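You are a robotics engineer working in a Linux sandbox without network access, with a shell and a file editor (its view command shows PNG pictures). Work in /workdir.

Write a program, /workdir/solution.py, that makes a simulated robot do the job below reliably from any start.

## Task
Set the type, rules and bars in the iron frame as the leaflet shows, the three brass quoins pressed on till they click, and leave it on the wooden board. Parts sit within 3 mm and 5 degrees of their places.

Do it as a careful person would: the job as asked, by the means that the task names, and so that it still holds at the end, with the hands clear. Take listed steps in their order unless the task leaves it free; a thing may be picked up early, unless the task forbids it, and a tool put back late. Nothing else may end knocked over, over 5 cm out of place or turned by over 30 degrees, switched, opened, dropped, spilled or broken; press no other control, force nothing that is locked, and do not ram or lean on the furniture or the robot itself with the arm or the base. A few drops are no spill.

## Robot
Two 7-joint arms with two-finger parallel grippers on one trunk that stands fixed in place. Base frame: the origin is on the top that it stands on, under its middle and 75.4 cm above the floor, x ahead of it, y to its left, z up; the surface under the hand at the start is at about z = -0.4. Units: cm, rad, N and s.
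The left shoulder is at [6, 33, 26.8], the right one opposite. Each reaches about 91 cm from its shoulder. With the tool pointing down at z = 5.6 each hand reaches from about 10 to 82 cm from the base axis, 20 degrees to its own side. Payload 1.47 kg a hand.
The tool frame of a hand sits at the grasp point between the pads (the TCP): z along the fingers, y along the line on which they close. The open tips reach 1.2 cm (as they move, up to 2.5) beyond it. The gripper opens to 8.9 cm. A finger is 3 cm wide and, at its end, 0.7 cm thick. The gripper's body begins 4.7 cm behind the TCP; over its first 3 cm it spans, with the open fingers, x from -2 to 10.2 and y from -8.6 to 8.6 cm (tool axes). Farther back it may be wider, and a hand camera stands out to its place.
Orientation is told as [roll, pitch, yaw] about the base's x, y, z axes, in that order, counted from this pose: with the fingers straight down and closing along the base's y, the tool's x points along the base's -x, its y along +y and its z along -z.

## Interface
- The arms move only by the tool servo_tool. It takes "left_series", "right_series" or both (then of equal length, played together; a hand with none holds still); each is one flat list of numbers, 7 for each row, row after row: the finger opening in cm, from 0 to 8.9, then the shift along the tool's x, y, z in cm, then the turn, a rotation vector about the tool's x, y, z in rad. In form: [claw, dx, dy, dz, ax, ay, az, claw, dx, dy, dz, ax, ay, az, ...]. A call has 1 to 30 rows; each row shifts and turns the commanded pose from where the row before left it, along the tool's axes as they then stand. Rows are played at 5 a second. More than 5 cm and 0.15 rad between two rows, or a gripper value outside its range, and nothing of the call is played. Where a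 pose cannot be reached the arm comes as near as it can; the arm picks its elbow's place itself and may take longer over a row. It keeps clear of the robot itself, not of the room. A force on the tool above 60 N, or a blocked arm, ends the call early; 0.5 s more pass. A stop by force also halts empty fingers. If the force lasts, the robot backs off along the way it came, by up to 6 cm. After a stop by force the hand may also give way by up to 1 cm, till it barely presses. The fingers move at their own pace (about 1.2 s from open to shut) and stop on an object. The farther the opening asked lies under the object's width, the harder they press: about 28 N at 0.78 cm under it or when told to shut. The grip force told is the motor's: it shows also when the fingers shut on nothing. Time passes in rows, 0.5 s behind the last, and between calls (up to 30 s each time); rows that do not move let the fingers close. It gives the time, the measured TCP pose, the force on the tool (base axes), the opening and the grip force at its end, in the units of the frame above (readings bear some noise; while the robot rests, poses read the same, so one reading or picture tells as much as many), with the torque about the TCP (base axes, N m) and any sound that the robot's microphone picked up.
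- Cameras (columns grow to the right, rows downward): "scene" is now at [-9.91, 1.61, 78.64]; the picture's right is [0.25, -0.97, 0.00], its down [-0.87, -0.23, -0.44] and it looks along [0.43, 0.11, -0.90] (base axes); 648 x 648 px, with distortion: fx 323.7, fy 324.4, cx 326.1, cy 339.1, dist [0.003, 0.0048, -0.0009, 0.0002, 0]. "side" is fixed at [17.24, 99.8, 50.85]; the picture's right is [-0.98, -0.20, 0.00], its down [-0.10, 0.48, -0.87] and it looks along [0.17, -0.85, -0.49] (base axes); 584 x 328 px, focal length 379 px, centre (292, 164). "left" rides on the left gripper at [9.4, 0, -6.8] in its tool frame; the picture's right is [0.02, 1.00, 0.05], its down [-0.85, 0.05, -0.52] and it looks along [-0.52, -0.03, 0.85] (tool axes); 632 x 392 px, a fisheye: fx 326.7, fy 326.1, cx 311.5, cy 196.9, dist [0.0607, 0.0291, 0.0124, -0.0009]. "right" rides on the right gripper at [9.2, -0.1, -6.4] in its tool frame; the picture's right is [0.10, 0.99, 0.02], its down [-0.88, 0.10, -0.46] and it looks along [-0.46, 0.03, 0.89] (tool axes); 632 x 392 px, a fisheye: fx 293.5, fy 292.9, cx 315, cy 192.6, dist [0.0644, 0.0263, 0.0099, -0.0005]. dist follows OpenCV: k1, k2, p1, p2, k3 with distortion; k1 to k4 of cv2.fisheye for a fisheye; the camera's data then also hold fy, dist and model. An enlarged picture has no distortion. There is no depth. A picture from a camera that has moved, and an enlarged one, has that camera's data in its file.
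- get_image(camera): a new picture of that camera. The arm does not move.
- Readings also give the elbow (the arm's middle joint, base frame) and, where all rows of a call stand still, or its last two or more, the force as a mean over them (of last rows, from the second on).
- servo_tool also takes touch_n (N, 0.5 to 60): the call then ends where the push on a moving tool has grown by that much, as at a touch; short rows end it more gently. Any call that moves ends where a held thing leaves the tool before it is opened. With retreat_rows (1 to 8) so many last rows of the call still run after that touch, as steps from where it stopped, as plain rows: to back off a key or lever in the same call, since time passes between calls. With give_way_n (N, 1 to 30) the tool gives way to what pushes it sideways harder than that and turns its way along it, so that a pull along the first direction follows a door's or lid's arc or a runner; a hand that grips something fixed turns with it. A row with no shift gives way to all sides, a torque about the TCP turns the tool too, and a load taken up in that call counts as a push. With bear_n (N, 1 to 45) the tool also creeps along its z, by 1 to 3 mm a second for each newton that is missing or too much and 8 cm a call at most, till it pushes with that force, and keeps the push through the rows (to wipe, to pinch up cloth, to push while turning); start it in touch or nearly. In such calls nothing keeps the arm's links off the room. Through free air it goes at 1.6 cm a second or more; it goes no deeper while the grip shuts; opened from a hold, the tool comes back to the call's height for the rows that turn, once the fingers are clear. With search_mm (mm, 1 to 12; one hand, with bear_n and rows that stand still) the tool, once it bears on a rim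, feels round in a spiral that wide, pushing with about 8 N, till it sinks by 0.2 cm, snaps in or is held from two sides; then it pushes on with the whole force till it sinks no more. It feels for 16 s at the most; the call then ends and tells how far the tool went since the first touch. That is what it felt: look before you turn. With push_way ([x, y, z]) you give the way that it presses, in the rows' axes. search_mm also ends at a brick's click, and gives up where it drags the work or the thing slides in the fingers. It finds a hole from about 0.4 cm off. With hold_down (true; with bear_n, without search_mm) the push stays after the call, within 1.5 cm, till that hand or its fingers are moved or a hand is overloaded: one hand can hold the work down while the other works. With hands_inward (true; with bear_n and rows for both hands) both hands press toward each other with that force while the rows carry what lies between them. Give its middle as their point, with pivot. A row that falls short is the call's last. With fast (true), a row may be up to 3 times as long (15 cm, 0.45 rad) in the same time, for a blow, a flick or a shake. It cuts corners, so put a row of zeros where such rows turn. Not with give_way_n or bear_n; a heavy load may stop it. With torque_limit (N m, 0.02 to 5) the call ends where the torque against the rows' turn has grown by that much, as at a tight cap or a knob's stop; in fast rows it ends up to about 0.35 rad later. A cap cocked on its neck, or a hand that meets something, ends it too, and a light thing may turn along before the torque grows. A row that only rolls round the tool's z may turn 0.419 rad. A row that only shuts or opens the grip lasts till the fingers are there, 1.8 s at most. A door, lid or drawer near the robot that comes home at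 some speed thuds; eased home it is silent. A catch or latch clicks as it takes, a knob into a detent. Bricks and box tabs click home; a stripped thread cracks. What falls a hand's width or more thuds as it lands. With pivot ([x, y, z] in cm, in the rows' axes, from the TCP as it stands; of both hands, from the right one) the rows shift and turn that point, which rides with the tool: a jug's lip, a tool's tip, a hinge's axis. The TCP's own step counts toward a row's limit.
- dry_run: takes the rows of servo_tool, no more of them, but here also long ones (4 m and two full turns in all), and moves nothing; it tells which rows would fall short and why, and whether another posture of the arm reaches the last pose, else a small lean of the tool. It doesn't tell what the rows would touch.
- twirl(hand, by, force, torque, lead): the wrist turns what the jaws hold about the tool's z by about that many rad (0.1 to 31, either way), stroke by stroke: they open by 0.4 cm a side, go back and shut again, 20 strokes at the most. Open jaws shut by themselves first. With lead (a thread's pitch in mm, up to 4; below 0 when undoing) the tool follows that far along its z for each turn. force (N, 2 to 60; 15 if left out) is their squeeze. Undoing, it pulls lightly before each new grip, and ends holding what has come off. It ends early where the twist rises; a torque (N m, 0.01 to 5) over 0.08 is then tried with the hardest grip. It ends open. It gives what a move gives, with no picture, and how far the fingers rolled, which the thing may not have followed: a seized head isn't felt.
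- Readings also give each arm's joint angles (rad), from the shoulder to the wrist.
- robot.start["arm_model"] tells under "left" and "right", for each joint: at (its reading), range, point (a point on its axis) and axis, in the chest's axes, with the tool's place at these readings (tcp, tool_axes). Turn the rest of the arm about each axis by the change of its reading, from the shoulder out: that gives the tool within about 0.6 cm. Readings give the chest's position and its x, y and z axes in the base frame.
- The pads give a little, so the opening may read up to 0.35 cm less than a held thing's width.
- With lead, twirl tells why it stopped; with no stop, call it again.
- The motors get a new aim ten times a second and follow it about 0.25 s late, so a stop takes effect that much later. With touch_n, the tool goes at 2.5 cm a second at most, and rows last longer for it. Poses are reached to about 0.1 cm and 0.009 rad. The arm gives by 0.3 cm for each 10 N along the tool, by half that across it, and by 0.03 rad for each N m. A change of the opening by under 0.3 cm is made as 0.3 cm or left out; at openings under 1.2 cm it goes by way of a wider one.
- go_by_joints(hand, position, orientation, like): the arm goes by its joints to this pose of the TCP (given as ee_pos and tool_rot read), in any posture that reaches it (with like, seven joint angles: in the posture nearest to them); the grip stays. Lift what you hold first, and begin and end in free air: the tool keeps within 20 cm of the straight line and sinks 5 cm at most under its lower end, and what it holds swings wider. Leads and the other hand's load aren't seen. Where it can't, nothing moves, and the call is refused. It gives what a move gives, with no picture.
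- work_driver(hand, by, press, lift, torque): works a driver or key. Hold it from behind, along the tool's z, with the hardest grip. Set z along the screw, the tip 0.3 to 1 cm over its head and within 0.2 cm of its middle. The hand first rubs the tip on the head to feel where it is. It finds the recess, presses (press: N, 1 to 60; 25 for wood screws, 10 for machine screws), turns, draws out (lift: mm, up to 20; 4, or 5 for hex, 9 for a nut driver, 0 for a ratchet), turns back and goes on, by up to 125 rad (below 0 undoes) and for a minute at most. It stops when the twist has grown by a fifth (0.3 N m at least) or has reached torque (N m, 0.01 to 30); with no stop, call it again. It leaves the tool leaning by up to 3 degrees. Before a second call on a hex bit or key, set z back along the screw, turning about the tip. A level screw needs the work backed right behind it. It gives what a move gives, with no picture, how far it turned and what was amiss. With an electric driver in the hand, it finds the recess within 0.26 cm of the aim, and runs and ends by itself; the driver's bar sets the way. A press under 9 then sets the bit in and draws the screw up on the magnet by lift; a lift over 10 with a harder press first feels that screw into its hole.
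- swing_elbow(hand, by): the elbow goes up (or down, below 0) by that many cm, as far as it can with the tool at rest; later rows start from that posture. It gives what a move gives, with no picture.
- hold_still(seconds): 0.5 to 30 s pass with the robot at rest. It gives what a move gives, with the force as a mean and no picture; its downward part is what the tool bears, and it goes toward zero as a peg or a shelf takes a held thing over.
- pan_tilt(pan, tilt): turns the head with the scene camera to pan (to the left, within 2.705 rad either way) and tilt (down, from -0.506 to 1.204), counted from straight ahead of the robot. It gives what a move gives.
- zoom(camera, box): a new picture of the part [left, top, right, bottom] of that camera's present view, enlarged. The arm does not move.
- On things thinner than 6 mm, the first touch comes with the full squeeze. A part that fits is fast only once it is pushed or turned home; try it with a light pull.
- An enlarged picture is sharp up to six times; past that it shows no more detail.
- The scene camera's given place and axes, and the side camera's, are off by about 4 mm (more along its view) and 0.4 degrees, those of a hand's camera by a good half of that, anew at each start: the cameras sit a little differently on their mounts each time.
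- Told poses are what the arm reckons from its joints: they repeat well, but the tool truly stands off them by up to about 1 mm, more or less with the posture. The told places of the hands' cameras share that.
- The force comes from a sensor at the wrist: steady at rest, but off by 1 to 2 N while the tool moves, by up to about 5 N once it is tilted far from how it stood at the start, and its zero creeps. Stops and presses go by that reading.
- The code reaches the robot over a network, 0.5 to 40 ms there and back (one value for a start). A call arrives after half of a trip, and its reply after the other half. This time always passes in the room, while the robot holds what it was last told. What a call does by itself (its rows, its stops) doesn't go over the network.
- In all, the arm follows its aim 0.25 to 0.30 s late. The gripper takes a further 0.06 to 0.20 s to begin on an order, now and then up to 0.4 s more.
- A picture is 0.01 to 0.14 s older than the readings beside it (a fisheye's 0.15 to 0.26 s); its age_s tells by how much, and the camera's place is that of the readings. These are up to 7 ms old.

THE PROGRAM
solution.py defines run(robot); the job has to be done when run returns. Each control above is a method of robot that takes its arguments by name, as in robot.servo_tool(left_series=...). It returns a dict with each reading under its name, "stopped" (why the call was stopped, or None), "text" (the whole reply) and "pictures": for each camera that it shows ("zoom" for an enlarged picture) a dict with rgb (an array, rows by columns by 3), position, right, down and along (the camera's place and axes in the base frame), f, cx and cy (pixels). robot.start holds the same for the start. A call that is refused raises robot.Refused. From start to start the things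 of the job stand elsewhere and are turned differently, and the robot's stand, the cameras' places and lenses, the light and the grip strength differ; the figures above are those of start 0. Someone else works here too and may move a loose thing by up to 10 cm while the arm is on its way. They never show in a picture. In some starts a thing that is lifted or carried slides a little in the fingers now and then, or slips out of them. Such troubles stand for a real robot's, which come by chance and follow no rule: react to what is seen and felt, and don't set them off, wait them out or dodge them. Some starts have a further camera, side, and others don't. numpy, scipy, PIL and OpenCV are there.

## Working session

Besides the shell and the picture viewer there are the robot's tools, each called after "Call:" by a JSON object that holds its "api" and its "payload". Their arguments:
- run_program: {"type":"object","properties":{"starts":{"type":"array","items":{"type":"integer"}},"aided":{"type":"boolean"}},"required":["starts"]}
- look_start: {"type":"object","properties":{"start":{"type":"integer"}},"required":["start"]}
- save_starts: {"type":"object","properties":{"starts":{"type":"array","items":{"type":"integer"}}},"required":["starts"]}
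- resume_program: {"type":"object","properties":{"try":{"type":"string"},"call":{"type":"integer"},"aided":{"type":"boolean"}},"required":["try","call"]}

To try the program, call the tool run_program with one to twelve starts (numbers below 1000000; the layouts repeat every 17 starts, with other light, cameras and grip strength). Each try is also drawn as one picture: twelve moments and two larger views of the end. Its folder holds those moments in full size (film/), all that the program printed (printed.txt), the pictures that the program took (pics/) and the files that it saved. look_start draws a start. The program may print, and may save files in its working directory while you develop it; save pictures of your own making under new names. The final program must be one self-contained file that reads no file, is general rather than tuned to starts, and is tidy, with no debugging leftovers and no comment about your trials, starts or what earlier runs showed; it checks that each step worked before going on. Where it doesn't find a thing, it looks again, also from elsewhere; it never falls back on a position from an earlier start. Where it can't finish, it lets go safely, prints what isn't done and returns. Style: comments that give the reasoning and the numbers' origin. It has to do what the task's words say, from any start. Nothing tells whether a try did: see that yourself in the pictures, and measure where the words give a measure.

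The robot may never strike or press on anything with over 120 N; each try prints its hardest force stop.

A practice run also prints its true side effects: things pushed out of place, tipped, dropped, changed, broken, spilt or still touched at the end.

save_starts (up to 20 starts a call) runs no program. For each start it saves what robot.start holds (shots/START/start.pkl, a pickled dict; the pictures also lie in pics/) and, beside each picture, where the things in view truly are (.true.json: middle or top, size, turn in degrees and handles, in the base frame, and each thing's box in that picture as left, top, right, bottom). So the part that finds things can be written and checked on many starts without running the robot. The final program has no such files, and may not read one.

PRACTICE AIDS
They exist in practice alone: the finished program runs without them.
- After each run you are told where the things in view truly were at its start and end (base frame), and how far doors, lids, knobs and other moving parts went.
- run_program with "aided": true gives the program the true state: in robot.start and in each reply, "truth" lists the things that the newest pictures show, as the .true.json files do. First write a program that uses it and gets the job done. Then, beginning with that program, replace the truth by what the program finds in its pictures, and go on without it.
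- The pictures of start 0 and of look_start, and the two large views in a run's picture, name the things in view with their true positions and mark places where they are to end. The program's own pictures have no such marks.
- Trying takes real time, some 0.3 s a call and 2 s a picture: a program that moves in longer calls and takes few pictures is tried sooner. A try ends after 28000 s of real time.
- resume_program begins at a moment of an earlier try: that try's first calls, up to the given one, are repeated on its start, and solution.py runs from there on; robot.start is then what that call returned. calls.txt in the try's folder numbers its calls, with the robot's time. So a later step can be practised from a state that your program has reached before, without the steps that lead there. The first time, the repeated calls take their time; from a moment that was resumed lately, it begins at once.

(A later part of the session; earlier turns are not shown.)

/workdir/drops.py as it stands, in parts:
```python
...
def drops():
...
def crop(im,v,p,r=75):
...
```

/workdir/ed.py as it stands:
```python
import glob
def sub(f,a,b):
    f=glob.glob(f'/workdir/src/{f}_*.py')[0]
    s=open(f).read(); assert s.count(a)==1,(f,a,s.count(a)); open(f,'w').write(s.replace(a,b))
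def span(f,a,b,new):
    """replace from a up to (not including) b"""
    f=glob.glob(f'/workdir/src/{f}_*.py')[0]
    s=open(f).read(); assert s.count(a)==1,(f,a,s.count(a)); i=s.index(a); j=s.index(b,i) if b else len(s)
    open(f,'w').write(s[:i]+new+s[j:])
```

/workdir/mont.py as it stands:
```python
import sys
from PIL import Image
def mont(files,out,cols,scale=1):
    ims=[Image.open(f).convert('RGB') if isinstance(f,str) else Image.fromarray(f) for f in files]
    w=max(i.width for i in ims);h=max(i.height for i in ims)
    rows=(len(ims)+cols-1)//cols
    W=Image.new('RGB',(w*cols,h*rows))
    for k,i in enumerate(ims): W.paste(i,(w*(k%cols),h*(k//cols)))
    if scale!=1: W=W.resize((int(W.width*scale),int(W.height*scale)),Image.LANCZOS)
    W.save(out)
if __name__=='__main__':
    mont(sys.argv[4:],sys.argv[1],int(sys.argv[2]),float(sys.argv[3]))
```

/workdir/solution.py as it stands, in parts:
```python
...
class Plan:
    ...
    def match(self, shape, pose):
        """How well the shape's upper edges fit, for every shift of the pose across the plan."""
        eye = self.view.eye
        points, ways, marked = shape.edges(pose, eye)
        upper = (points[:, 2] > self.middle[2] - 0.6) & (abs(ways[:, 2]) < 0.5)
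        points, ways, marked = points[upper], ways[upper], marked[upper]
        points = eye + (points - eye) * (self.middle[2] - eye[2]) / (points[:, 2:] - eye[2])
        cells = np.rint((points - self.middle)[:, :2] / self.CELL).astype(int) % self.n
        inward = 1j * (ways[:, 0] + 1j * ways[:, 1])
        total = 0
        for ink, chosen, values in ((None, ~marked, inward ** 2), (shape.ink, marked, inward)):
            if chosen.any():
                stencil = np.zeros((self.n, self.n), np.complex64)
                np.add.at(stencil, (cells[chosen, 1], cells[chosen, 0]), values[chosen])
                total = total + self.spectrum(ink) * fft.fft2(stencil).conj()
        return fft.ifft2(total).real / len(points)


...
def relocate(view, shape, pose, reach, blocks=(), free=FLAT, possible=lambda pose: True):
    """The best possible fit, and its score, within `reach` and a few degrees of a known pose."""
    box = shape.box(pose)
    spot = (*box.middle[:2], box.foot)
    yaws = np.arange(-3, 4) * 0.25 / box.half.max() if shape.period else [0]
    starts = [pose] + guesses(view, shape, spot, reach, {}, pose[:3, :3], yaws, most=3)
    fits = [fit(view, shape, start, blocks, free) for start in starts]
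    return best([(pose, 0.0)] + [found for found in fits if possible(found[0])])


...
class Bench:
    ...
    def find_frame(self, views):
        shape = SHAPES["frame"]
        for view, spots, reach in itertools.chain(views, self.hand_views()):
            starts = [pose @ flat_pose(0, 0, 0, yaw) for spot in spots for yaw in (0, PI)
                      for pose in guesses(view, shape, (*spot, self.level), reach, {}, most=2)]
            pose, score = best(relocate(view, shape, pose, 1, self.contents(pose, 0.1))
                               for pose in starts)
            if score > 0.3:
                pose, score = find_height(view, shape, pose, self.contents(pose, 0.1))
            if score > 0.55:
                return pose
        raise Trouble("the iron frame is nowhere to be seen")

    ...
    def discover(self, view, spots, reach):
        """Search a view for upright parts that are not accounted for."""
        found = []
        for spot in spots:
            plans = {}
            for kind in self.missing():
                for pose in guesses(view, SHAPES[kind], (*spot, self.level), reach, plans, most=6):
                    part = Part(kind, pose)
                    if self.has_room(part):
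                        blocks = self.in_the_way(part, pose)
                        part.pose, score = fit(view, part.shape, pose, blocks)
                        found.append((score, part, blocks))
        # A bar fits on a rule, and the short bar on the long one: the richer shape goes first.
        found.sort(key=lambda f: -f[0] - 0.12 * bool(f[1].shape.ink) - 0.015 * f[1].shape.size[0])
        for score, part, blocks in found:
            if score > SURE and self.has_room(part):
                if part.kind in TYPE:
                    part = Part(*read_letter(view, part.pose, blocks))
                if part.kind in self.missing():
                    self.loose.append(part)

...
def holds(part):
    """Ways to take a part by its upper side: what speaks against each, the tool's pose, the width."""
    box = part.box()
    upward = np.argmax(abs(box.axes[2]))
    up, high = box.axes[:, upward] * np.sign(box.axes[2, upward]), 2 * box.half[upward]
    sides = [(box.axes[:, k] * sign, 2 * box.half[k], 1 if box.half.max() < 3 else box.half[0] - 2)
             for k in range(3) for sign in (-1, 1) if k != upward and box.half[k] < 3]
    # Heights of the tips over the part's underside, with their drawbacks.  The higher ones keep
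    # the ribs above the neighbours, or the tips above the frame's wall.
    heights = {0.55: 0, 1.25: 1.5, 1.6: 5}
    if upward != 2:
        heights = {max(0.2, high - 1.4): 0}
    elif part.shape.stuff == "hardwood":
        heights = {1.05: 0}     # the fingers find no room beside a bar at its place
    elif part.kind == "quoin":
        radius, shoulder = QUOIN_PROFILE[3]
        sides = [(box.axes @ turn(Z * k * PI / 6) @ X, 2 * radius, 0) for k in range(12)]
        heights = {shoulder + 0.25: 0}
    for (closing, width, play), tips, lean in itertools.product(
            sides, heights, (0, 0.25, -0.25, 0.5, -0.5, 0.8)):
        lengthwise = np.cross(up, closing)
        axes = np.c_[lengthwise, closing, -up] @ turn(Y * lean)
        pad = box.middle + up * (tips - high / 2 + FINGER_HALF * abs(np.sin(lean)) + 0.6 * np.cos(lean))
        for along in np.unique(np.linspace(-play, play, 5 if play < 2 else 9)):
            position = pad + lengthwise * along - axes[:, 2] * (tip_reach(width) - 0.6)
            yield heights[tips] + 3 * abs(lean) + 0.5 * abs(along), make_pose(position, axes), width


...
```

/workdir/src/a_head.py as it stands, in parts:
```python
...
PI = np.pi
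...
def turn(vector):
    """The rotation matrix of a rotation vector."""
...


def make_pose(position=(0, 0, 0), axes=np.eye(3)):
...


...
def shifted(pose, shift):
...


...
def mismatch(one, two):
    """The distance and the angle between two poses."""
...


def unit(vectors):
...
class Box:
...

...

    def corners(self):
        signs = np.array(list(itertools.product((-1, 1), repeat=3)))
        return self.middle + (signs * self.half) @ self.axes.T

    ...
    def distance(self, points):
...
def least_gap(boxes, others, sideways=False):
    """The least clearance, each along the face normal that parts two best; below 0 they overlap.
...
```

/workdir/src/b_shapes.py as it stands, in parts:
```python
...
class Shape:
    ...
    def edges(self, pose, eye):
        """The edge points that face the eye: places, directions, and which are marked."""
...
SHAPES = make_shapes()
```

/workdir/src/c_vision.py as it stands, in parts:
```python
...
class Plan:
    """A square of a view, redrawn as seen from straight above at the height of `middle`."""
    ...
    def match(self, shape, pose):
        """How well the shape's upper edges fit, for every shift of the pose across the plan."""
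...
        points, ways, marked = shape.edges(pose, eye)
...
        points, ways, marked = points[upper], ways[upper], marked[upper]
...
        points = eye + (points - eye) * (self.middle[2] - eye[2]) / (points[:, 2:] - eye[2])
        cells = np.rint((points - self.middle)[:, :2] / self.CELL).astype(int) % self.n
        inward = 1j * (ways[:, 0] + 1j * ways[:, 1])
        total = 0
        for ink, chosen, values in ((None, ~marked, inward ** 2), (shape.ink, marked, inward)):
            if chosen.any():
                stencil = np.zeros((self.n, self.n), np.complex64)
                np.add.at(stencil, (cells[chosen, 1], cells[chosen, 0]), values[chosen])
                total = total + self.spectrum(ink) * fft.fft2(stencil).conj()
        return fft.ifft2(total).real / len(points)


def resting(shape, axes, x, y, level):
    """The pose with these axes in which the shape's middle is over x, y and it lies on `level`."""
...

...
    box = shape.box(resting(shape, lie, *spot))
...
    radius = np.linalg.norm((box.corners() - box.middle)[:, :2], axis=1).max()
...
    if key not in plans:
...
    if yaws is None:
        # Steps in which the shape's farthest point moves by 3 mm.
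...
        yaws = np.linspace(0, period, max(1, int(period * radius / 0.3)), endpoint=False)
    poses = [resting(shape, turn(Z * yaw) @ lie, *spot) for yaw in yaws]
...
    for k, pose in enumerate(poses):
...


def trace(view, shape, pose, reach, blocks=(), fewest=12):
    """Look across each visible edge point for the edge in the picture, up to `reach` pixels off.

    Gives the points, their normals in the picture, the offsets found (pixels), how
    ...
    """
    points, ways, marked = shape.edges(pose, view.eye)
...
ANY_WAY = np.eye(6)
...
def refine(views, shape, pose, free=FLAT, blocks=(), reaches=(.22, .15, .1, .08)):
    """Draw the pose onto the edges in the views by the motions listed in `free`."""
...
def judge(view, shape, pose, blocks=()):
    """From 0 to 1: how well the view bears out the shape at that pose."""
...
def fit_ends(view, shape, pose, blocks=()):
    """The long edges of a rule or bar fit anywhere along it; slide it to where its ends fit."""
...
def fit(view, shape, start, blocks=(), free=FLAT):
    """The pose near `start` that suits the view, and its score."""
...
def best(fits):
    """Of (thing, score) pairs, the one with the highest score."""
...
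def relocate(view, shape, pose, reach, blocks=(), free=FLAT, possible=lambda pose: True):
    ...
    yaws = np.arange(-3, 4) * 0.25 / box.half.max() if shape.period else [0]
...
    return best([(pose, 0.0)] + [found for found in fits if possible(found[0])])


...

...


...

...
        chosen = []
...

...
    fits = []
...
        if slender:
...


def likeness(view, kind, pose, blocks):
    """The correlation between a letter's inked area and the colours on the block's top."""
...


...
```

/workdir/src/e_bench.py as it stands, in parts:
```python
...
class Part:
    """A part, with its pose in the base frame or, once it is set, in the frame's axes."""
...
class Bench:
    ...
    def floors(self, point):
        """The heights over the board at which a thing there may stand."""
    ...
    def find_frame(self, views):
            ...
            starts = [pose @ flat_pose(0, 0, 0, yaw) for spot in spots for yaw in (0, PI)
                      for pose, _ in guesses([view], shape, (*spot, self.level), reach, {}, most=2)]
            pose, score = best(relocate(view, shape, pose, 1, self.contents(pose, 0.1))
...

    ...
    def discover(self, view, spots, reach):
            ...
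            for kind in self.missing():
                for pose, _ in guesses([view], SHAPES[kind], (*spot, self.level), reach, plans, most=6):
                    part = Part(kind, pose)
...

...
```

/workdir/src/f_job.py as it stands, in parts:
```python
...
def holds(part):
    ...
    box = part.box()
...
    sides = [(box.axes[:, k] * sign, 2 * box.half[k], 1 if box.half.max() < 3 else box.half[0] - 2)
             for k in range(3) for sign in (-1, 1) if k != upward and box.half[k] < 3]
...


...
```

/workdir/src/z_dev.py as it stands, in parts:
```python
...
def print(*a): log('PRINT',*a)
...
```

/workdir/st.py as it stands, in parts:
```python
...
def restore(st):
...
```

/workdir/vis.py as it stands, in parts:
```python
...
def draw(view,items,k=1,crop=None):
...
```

View /workdir/v/a.png

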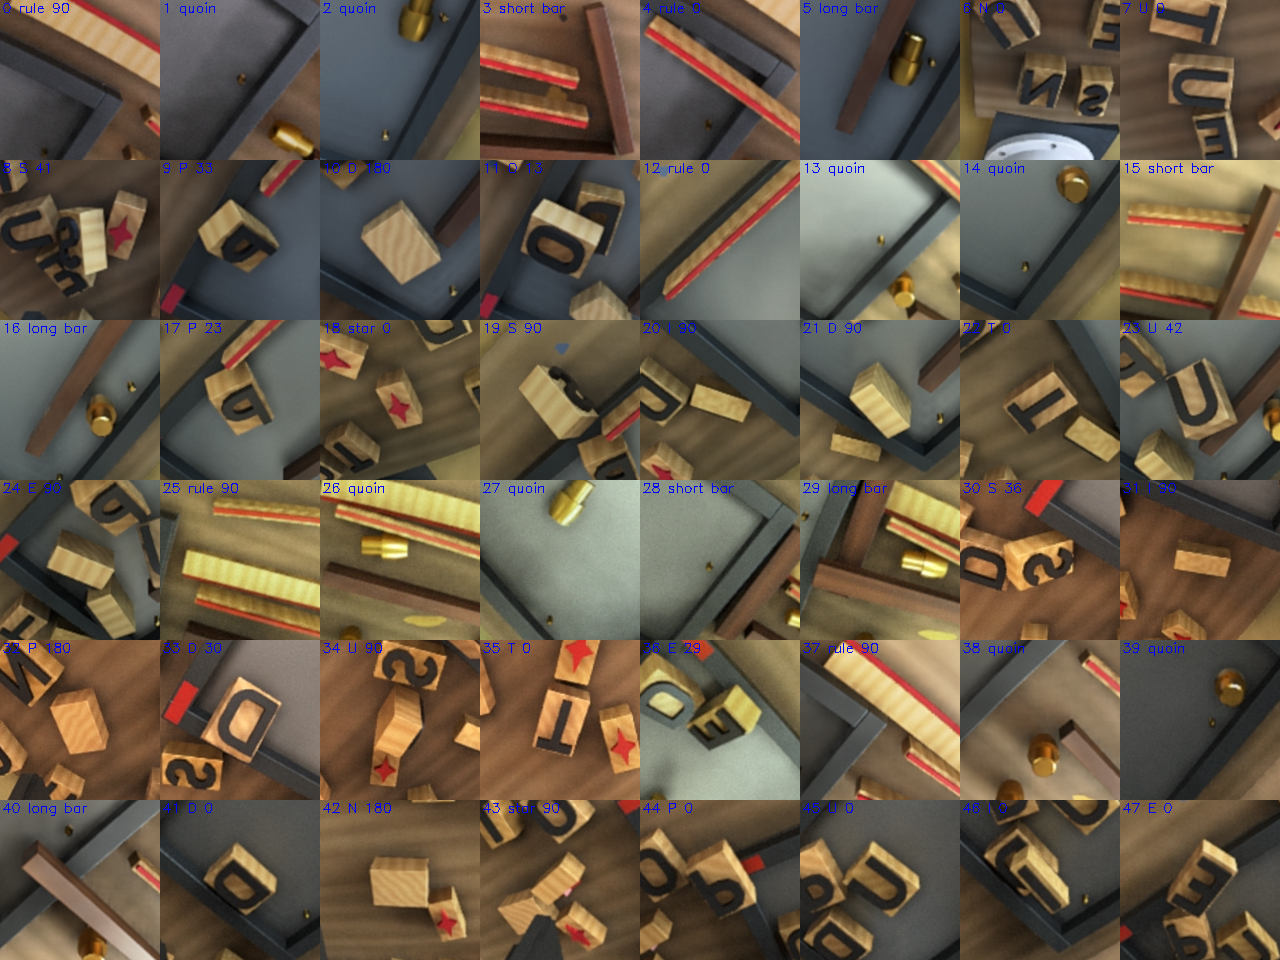

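```bash
cd /workdir && python3 - <<'EOF'
from ed import *
sub('a','''    def corners(self):''','''    def upper_face(self):
        """Which of its axes stands most nearly upright, that axis pointing up, and the height."""
        k = np.argmax(abs(self.axes[2]))
        return k, self.axes[:, k] * np.sign(self.axes[2, k]), 2 * self.half[k]

    def corners(self):''')
sub('f','''    upward = np.argmax(abs(box.axes[2]))
    up, high = box.axes[:, upward] * np.sign(box.axes[2, upward]), 2 * box.half[upward]
''','''    upward, up, high = box.upper_face()
''')
span('c','''        eye = self.view.eye
        points, ways, marked = shape.edges(pose, eye)''','        total = 0','''        eye, box = self.view.eye, shape.box(pose)
        _, up, high = box.upper_face()
        points, ways, marked = shape.edges(pose, eye)
        upper = ((points - box.middle) @ up > high / 2 - 0.6) & (abs(ways @ up) < 0.5)
        if not shape.period and abs(pose[2, 2]) < 0.7:
            upper[:] = True     # a round thing that lies has no upper edges
        points, ways, marked = points[upper], ways[upper], marked[upper]
        ways = unit(ways - (points - eye) * ways[:, 2:] / (points[:, 2:] - eye[2]))
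        points = eye + (points - eye) * (self.middle[2] - eye[2]) / (points[:, 2:] - eye[2])
        cells = np.rint((points - self.middle)[:, :2] / self.CELL).astype(int) % self.n
        inward = 1j * (ways[:, 0] + 1j * ways[:, 1])
''')
span('c','def guesses','def trace','''def guesses(views, shape, spot, reach, plans, lie=np.eye(3), yaws=None, most=4):
    """Likely poses, with rough scores, within `reach` of a spot at the height of the shape's foot."""
    box = shape.box(resting(shape, lie, *spot))
    _, up, high = box.upper_face()
    radius = np.linalg.norm((box.corners() - box.middle)[:, :2], axis=1).max()
    key = (round(box.middle[2] + up[2] * high / 2, 2), 3 * np.ceil(radius / 3))
    if key not in plans:
        plans[key] = [Plan(view, (spot[0], spot[1], key[0]), reach + key[1] + 0.3) for view in views]
    if yaws is None:
        # Steps in which the shape's farthest point moves by 3 mm.
        period = shape.period if abs(lie[2, 2]) > 0.99 else 2 * PI
        yaws = np.linspace(0, period, max(1, int(period * radius / 0.3)), endpoint=False)
    poses = [resting(shape, turn(Z * yaw) @ lie, *spot) for yaw in yaws]
    shifts = plans[key][0].grid - plans[key][0].middle
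    top, which = np.zeros(shifts.shape[:2], np.float32), np.zeros(shifts.shape[:2], int)
    for k, pose in enumerate(poses):
        score = sum(plan.match(shape, pose) for plan in plans[key]) / len(views)
        which[score > top] = k
        top = np.maximum(top, score)
    peaks = (top == cv2.dilate(top, np.ones((7, 7)))) & (top > 0.3 / len(views))
    peaks = map(tuple, np.argwhere(peaks & (abs(shifts).max(-1) <= reach)))
    return [(shifted(poses[which[cell]], shifts[cell]), top[cell])
            for cell in sorted(peaks, key=lambda cell: -top[cell])[:most]]


''')
sub('c','''    starts = [pose] + guesses(view, shape, spot, reach, {}, pose[:3, :3], yaws, most=3)
    fits = [fit(view, shape, start, blocks, free) for start in starts]
''','''    starts = [(pose, 0)] + guesses([view], shape, spot, reach, {}, pose[:3, :3], yaws, most=3)
    fits = [fit(view, shape, start, blocks, free) for start, _ in starts]
''')
sub('e','for pose in guesses(view, shape,','for pose, _ in guesses([view], shape,')
sub('e','for pose in guesses(view, SHAPES','for pose, _ in guesses([view], SHAPES')
sub('c','def likeness','''def swivelled(shape, pose, axes):
    """The pose turned about the shape's middle by a rotation in the shape's own axes."""
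    middle = Z * shape.size[2] / 2
    return pose @ make_pose(middle - axes @ middle, axes)


def find_fallen(views, shape, spot, reach, levels, surroundings, possible):
    """The pose and score of a part that may lie on any face, lean, or rest on other things."""
    def settle(start, reaches):
        blocks = surroundings(start)
        pose = refine(views, shape, start, ANY_WAY, blocks, reaches)
        scores = [judge(view, shape, pose, blocks) for view in views]
        return pose, possible(pose) * np.sort(scores) @ (0.2, 0.4, 0.4)   # one view may be poor

    def leading(fits, count):
        chosen = []
        for pose, _ in sorted(fits, key=lambda found: -found[1]):
            if len(chosen) < count and possible(pose) and all(
                    mismatch(pose, other) @ np.array([1, 4]) > 0.9 for other in chosen):
                chosen.append(pose)
        return chosen

    slender = shape.size[0] > 5
    ways = [X] if slender or not shape.period else [X, -X, Y, -Y]
    lies = [turn(way * angle) for way in ways for angle in (0.55, PI / 2)] + [np.eye(3), turn(X * PI)]
    fits = []
    for lie in lies[:-1] if slender else lies:
        starts = [guess for level in levels
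                  for guess in guesses(views, shape, (*spot[:2], level), reach, {}, lie, most=10)]
        fits += [settle(start, (.4, .3, .2, .12)) for start in leading(starts, 10)]
    tilts = [turn(np.array([x, y / (1 + 3 * slender), 0])) for x in (-.3, 0, .3) for y in (-.3, 0, .3)]
    faces = Rotation.create_group("O").as_matrix()
    for turns, rises, count in ((tilts, (-.4, 0, .4), 12), (faces, [0], 4), (tilts, (-.2, .2), 4)):
        fits += [settle(shifted(swivelled(shape, pose, axes), Z * rise), (.35, .25, .17, .12, .08))
                 for pose in leading(fits, count) for axes in turns for rise in rises]
        if slender:
            fits += [settle(fit_ends(view, shape, pose, surroundings(pose)), (.12, .08))
                     for pose in leading(fits, count) for view in views]
    return best(fits)


def likeness''')
EOF
cat > t11.py <<'EOF'
from drops import *
D=drops(); sel=eval(sys.argv[1]); out={}
for i in sel:
    kind,spot,st,views,T=D[i]; j=restore(st); sh=SHAPES[kind]; t0=time.time()
    for k in range(i):
        if (D[k][2]['board']==st['board']).all() and k in out and out[k][1]>.45: j.loose.append(Part(D[k][0],out[k][0]))
    solids=j.solids(spot,25); blocks=j.solids(spot,25,grow=-.12)
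    def possible(p): b=sh.box(p); return least_gap([b],solids)>-.3 and b.foot>j.level+j.floors(b.middle).min()-.7
    def near(p): m=sh.box(p).middle; return [b for b in blocks if b.distance(m)<sh.size.max()/2+2]
    pose,sc=find_fallen(views,sh,spot,10,j.level+np.array([0,.5,1.1,1.7,2.2,2.8]),near,possible); out[i]=pose,sc
    m=sh.box(pose).middle
    print(i,kind,'%.2f tilt%.0f'%(sc,np.degrees(np.arccos(np.clip(pose[2,2],-1,1)))),('/%s d%.2f'%(T.get('tilt'),np.linalg.norm(m-T['centre'])) if T else 'foot%.2f'%(sh.box(pose).foot-j.level)),'%.0fs'%(time.time()-t0),end=' | ',flush=True)
    im=crop(draw(views[1],[(kind,pose)]),views[1],T['centre'] if T and kind!='rule' else m,80); cv2.putText(im,f'{i} {kind} {sc:.2f}',(2,12),0,.45,(0,0,255)); cv2.imwrite(f'v/d{i:02}.png',im[...,::-1])
pickle.dump(out,open(f'v/out{min(sel)}.pkl','wb'))
EOF
export OMP_NUM_THREADS=1 OPENBLAS_NUM_THREADS=1; (timeout 570 python3 t11.py "range(25)" > /tmp/o1 2>&1 & timeout 570 python3 t11.py "range(25,48)" > /tmp/o2 2>&1; wait); cat /tmp/o1 /tmp/o2
```

```text
0 rule 0.86 tilt92 /90 d0.03 29s | 1 quoin 0.35 tilt101 foot2.59 11s | 2 quoin 0.62 tilt88 foot0.39 11s | 3 short bar 0.74 tilt179 foot0.00 18s | 4 rule 0.57 tilt172 /0 d0.18 31s | 5 long bar 0.83 tilt7 foot0.50 25s | 6 N 0.77 tilt176 /0 d0.32 23s | 7 U 0.80 tilt1 /0 d0.14 22s | 8 S 0.53 tilt91 /41 d10.40 22s | 9 P 0.67 tilt92 /33 d8.19 22s | 10 D 0.89 tilt180 /180 d0.08 23s | 11 O 0.80 tilt15 /13 d0.04 22s | 12 rule 0.64 tilt1 /0 d0.04 29s | 13 quoin 0.74 tilt3 foot-0.10 10s | 14 quoin 0.74 tilt2 foot0.45 10s | 15 short bar 0.74 tilt179 foot2.34 16s | 16 long bar 0.86 tilt6 foot0.53 24s | 17 P 0.40 tilt83 /23 d0.37 21s | 18 star 0.88 tilt179 /0 d0.40 19s | 19 S 0.44 tilt88 /90 d0.77 19s | 20 I 0.79 tilt93 /90 d0.07 18s | 21 D 0.80 tilt89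 /90 d0.04 21s | 22 T 0.81 tilt1 /0 d0.06 22s | 23 U 0.43 tilt163 /42 d4.89 20s | 24 E 0.70 tilt89 /90 d0.06 20s | 25 rule 0.81 tilt90 /90 d0.07 29s | 26 quoin 0.37 tilt81 foot0.81 10s | 27 quoin 0.67 tilt89 foot0.48 10s | 28 short bar 0.73 tilt86 foot-0.08 20s | 29 long bar 0.52 tilt5 foot2.11 24s | 30 S 0.48 tilt94 /36 d7.55 21s | 31 I 0.88 tilt88 /90 d0.05 21s | 32 P 0.91 tilt177 /180 d0.01 21s | 33 D 0.78 tilt29 /30 d0.06 24s | 34 U 0.82 tilt90 /90 d0.07 22s | 35 T 0.80 tilt1 /0 d0.06 23s | 36 E 0.68 tilt29 /29 d0.10 21s | 37 rule 0.87 tilt97 /90 d0.14 28s | 38 quoin 0.79 tilt1 foot-0.09 10s | 39 quoin 0.72 tilt3 foot0.41 10s | 40 long bar 0.86 tilt9 foot0.03 24s | 41 D 0.78 tilt173 /0 d0.29 23s | 42 N 0.88 tilt179 /180 d0.07 20s | 43 star 0.34 tilt88 /90 d13.54 19s | 44 P 0.77 tilt2 /0 d0.11 21s | 45 U 0.75 tilt178 /0 d0.45 21s | 46 I 0.80 tilt178 /0 d0.34 18s | 47 E 0.70 tilt2 /0 d0.09 21s | 
```

```bash
cd /workdir && ls && wc -l src/*.py && cat ed.py b.sh
```

```text
__pycache__
b.sh
calib3.npy
cands.pkl
dev0.py
drops.py
ed.py
fc.py
fv.py
m2.py
m3.py
m4.py
meas.py
mont.py
pics
runs
shots
solution.py
src
st.py
start0
t1.py
t10.py
t11.py
t2.py
t3.py
t4.py
t5.py
t6.py
t7.py
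t8.py
t9.py
tr.py
truths.py
v
vis.py
  122 src/a_head.py
  157 src/b_shapes.py
  398 src/c_vision.py
  266 src/d_arm.py
  296 src/e_bench.py
  187 src/f_job.py
  260 src/g_job.py
   59 src/z_dev.py
 1745 total
import glob
def sub(f,a,b):
    f=glob.glob(f'/workdir/src/{f}_*.py')[0]
    s=open(f).read(); assert s.count(a)==1,(f,a,s.count(a)); open(f,'w').write(s.replace(a,b))
def span(f,a,b,new):
    """replace from a up to (not including) b"""
    f=glob.glob(f'/workdir/src/{f}_*.py')[0]
    s=open(f).read(); assert s.count(a)==1,(f,a,s.count(a)); i=s.index(a); j=s.index(b,i) if b else len(s)
    open(f,'w').write(s[:i]+new+s[j:])
cat src/[a-y]_*.py src/z_dev.py > solution.py && python3 -m py_compile solution.py
```

```bash
cd /workdir && cat src/a_head.py src/b_shapes.py
```

```text
"""Set the letterpress forme "OPEN STUDIO" in the iron frame and lock it with the quoins.

Every part is found by matching the edges of its solid model in the pictures.
A finger needs room beside the part that it holds, so a part is set down a
finger's thickness short of its place and then slid home towards the frame's red
corner, which squares it up against its neighbours.  Lengths are in cm, angles
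in rad, forces in N; a pose is a 4 x 4 matrix in the robot's base frame.
"""
import itertools
import re
from collections import Counter, namedtuple

import cv2
import numpy as np
from scipy import fft
from scipy.spatial.transform import Rotation

PI = np.pi
X, Y, Z = np.eye(3)


# ---------------------------------------------------------------- geometry

def turn(vector):
    """The rotation matrix of a rotation vector."""
    return cv2.Rodrigues(np.asarray(vector, float))[0]


def make_pose(position=(0, 0, 0), axes=np.eye(3)):
    pose = np.eye(4)
    pose[:3, :3], pose[:3, 3] = axes, position
    return pose


def flat_pose(x, y, z, yaw=0.0):
    return make_pose((x, y, z), turn(Z * yaw))


def inverse(pose):
    return make_pose(-pose[:3, 3] @ pose[:3, :3], pose[:3, :3].T)


def apply(pose, points):
    return np.asarray(points, float) @ pose[:3, :3].T + pose[:3, 3]


def shifted(pose, shift):
    return make_pose(pose[:3, 3] + shift, pose[:3, :3])


def yaw_of(pose):
    return np.arctan2(pose[1, 0], pose[0, 0])


def wrap(angle, period=2 * PI):
    return (angle + period / 2) % period - period / 2


def mismatch(one, two):
    """The distance and the angle between two poses."""
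    return (np.linalg.norm(one[:3, 3] - two[:3, 3]),
            Rotation.from_matrix(one[:3, :3].T @ two[:3, :3]).magnitude())


def unit(vectors):
    return vectors / np.maximum(np.linalg.norm(vectors, axis=-1, keepdims=True), 1e-9)


class Box:
    """A solid block between the corners `low` and `high`, given in the axes of `pose`."""

    def __init__(self, pose, low, high):
        low, high = np.array(low, float), np.array(high, float)
        self.axes = pose[:3, :3]
        self.middle = apply(pose, (low + high) / 2)
        self.half = abs(high - low) / 2
        self.foot, self.top = self.middle[2] + np.array([-1, 1]) * (abs(self.axes[2]) @ self.half)

    def upper_face(self):
        """Which of its axes stands most nearly upright, that axis pointing up, and the height."""
        k = np.argmax(abs(self.axes[2]))
        return k, self.axes[:, k] * np.sign(self.axes[2, k]), 2 * self.half[k]

    def corners(self):
        signs = np.array(list(itertools.product((-1, 1), repeat=3)))
        return self.middle + (signs * self.half) @ self.axes.T

    def gap(self, other):
        return least_gap([self], [other])

    def distance(self, points):
        outside = abs((points - self.middle) @ self.axes) - self.half
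        return np.linalg.norm(np.maximum(outside, 0), axis=-1)

    def hides(self, eye, points):
        """Which sight lines pass through the block before they reach their points."""
        start = (eye - self.middle) @ self.axes
        rays = (points - eye) @ self.axes + 1e-9
        one, two = (-self.half - start) / rays, (self.half - start) / rays
        enter, leave = np.minimum(one, two).max(-1), np.maximum(one, two).min(-1)
        return (enter < leave) & (enter < 1) & (enter > 0)


def least_gap(boxes, others, sideways=False):
    """The least clearance, each along the face normal that parts two best; below 0 they overlap.

    With `sideways`, what passes over a thing by a millimetre counts as well clear of it.
    """
    if not others:
        return 99.0
    (a, at_a, half_a), (b, at_b, half_b) = (
        map(np.array, zip(*((box.axes, box.middle, box.half) for box in group)))
        for group in (boxes, others))
    apart, cosines = at_b - at_a[:, None], abs(np.einsum("nki,mkj->nmij", a, b))
    along_a = abs(np.einsum("nki,nmk->nmi", a, apart)) - np.einsum("nmij,mj->nmi", cosines, half_b)
    along_b = abs(np.einsum("mkj,nmk->nmj", b, apart)) - np.einsum("nmij,ni->nmj", cosines, half_a)
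    gaps = np.maximum(along_a - half_a[:, None], along_b - half_b).max(-1)
    if sideways:
        gaps += 9 * np.greater.outer([box.foot for box in boxes], [box.top + 0.09 for box in others])
    return gaps.min()


# ---------------------------------------------------------------- the kit
# Sizes of the kit's parts, measured on them and on the leaflet's view from above.
# A part's own origin is the middle of its foot.

BODY, TYPE_HIGH, LINE = 2.0, 2.33, 4.2      # a block's height, that with its relief, its length
FRAME_SIZE, WALL, BED = (22.2, 16.9, 2.0), 1.4, 0.5     # BED: thickness of the frame's floor
BOARD_HALF, BOARD_THICK = np.array([41, 15]), 0.9
CORNER = np.array([WALL - FRAME_SIZE[0] / 2, FRAME_SIZE[1] / 2 - WALL])    # inside the red mark
PINS = [(-6.44, -6.04), (3.16, -6.04), (8.66, 1.61)]
PIN_RADIUS, PIN_HIGH = 0.23, 0.95
QUOIN_PROFILE = [(0.75, 0.0), (0.98, 0.95), (0.98, 1.68), (0.68, 1.68), (0.68, 3.1)]  # radius, z


def rounded(x, y, r, quarters):
    """Corner arcs of radius r of the rectangle +-x, +-y; quarter 0 is the upper right one."""
    points = []
    for q in quarters:
        sx, sy = ((1, 1), (-1, 1), (-1, -1), (1, -1))[q]
        points += [(sx * (x - r) + r * np.cos(a), sy * (y - r) + r * np.sin(a))
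                   for a in (q + np.linspace(0, 1, 5)) * PI / 2]
    return points


def with_half_turn(points):
    return points + [(-x, -y) for x, y in points]


def rectangle(x, y):
    return with_half_turn([(x, -y), (x, y)])


# Block width and the outlines of the mirrored relief, which lies to the left of each outline.
TYPE = {
    "star": (2.1, [with_half_turn([(.85, 0), (.32, .34), (0, 1.5), (-.32, .34)])]),
    "N": (3.3, [with_half_turn([(-1.45, 1.8), (-1.45, -1.8), (-.73, -1.8), (.83, .65),
                                (.83, -1.8)])]),
    "E": (2.5, [[(-1.05, 1.8), (-1.05, 1.18), (.43, 1.18), (.43, .31), (-.74, .31), (-.74, -.31),
                 (.43, -.31), (.43, -1.18), (-1.05, -1.18), (-1.05, -1.8), (1.05, -1.8),
                 (1.05, 1.8)]]),
    "P": (2.8, [[(1.2, 1.8), (-.1, 1.8), (-.75, 1.6), (-1.2, 1.02), (-1.2, .27), (-.75, -.32),
                 (-.1, -.53), (.58, -.53), (.58, -1.8), (1.2, -1.8)],
                [(.58, 1.18), (.58, .09), (-.05, .09), (-.4, .22), (-.58, .48), (-.58, .8),
                 (-.4, 1.06), (-.05, 1.18)]]),
    "O": (3.2, [rounded(1.4, 1.8, 1.17, (0, 1, 2, 3)),
                rounded(.78, 1.18, .55, (0, 1, 2, 3))[::-1]]),
    "I": (1.4, [rectangle(.32, 1.8)]),
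    "D": (3.1, [rounded(1.35, 1.8, 1.17, (1, 2)) + [(1.35, -1.8), (1.35, 1.8)],
                (rounded(.73, 1.18, .55, (1, 2)) + [(.73, -1.18), (.73, 1.18)])[::-1]]),
    "U": (3.0, [[(-.68, 1.8), (-1.3, 1.8)] + rounded(1.3, 1.8, 1.17, (2, 3))
                + [(1.3, 1.8), (.68, 1.8)] + rounded(.68, 1.18, .55, (2, 3))[::-1]]),
    "T": (2.75, [[(1.18, 1.8), (-1.18, 1.8), (-1.18, 1.18), (-.31, 1.18), (-.31, -1.8),
                  (.31, -1.8), (.31, 1.18), (1.18, 1.18)]]),
    "S": (2.55, [with_half_turn([(.69, 1.59), (.02, 1.8), (-.61, 1.63), (-1, 1.2), (-1.07, .95),
                                 (-.48, .77), (-.28, 1.11), (0, 1.18), (.29, 1.09), (.45, .87),
                                 (.44, .65), (.13, .45), (-.67, .13), (-1.06, -.41),
                                 (-1.06, -1.07)])]),
}


class Shape:
    """A solid, as points along its edges.

    Each point has the normals of the two faces that meet there and shows when the
    number of those that face the camera lies in its range.  `marked` points outline
    the relief, whose `ink` ("dark" or "red") tells which way the colour changes.
    """

    def __init__(self, size, stuff, ink=None, period=PI):
        self.size, self.stuff, self.ink = np.array(size, float), stuff, ink
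        self.period = period        # the turn after which it looks the same; 0 if it is round
        self.rows = []

    def line(self, a, b, one, two, facing=(1, 2), marked=False, count=None):
        a, b = np.array(a, float), np.array(b, float)
        # Short edges get more than their share of points: they alone tell where a bar ends.
        count = count or int(np.clip(np.linalg.norm(b - a) / 0.45, 6, 24))
        for share in (np.arange(count) + 0.5) / count:
            self.rows.append([*(a + (b - a) * share), *unit(b - a), *one, *two, *facing, marked])

    def sides(self, outline):
        corners = np.c_[outline, np.zeros(len(outline))]
        for a, b in zip(corners, np.roll(corners, -1, 0)):
            yield a, b, np.cross(unit(b - a), Z)

    def block(self, high):
        for a, b, out in self.sides(rectangle(*self.size[:2] / 2)):
            self.line(a + Z * high, b + Z * high, Z, out)
            self.line(a, b, -Z, out)
            self.line(b, b + Z * high, out, unit(b - a), facing=(1, 1), count=3)
        return self

    def relief(self, outlines, low, high):
        # Where the relief's flank shows, its colour ends at the foot, elsewhere at the top.
        for a, b, out in itertools.chain(*map(self.sides, outlines)):
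            count = int(np.clip(round(np.linalg.norm(b - a) / 0.22), 1, 30))
            self.line(a + Z * high, b + Z * high, Z, -out, (2, 2), True, count)
            self.line(a + Z * low, b + Z * low, Z, out, (2, 2), True, count)
        return self

    def finish(self):
        self.rows = np.array(self.rows)
        return self

    def edges(self, pose, eye):
        """The edge points that face the eye: places, directions, and which are marked."""
        sight = apply(inverse(pose), eye) - self.rows[:, :3]
        facing = sum((sight * self.rows[:, k:k + 3]).sum(1) > 0 for k in (6, 9))
        rows = self.rows[(facing >= self.rows[:, 12]) & (facing <= self.rows[:, 13])]
        return apply(pose, rows[:, :3]), rows[:, 3:6] @ pose[:3, :3].T, rows[:, 14] > 0

    def box(self, pose, grow=0.0):
        return Box(pose, self.size * (-.5, -.5, 0) - grow, self.size * (.5, .5, 1) + grow)


def frame_shape():
    shape = Shape(FRAME_SIZE, "iron", "red", 2 * PI).block(FRAME_SIZE[2])
    top = Z * FRAME_SIZE[2]
    for a, b, out in shape.sides(rectangle(*abs(CORNER))):
        shape.line(a + top, b + top, Z, Z)
        shape.line(a + Z * BED, b + Z * BED, Z, -out, facing=(2, 2))
    mark = np.array(rectangle(1.45, 0.52)) + (-9.6, 7.75)
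    return shape.relief([mark], top[2], top[2]).finish()


def quoin_shape(facets=24):
    radius, high = np.max(QUOIN_PROFILE, 0)
    shape = Shape((2 * radius, 2 * radius, high), "brass", period=0)
    for k in range(facets):
        before, out, after = (turn(Z * 2 * PI * (k + d) / facets) @ X for d in (-.5, 0, .5))
        along = np.cross(Z, out) * 0.05
        for (r0, z0), (r1, z1) in zip(QUOIN_PROFILE, QUOIN_PROFILE[1:]):
            if z1 > z0:
                slope = Z * (r0 - r1) / (z1 - z0)
                shape.line(out * r0 + Z * z0, out * r1 + Z * z1, before + slope, after + slope,
                           facing=(1, 1), count=4)
        # The knob hides the far side of the lower rims.
        for (r, z), face in zip(QUOIN_PROFILE[::2], (out - 0.3 * Z, out + 0.15 * Z, Z)):
            shape.line(out * r + Z * z - along, out * r + Z * z + along, face, face, count=1)
    return shape.finish()


def make_shapes():
    shapes = {"frame": frame_shape(), "quoin": quoin_shape()}
    for name, (width, outlines) in TYPE.items():
        shape = Shape((width, LINE, TYPE_HIGH), "wood", "red" if name == "star" else "dark",
                      PI if name in ("star", "N", "O", "I", "S") else 2 * PI)
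        shapes[name] = shape.block(BODY).relief(outlines, BODY, TYPE_HIGH).finish()
    rule = Shape((16.0, 0.8, TYPE_HIGH), "wood", "red").block(BODY)
    shapes["rule"] = rule.relief([rectangle(7.88, 0.18)], BODY, TYPE_HIGH).finish()
    for name, length in (("long bar", 16.0), ("short bar", 10.8)):
        shapes[name] = Shape((length, 1.2, 1.7), "hardwood").block(1.7).finish()
    return shapes


SHAPES = make_shapes()
```

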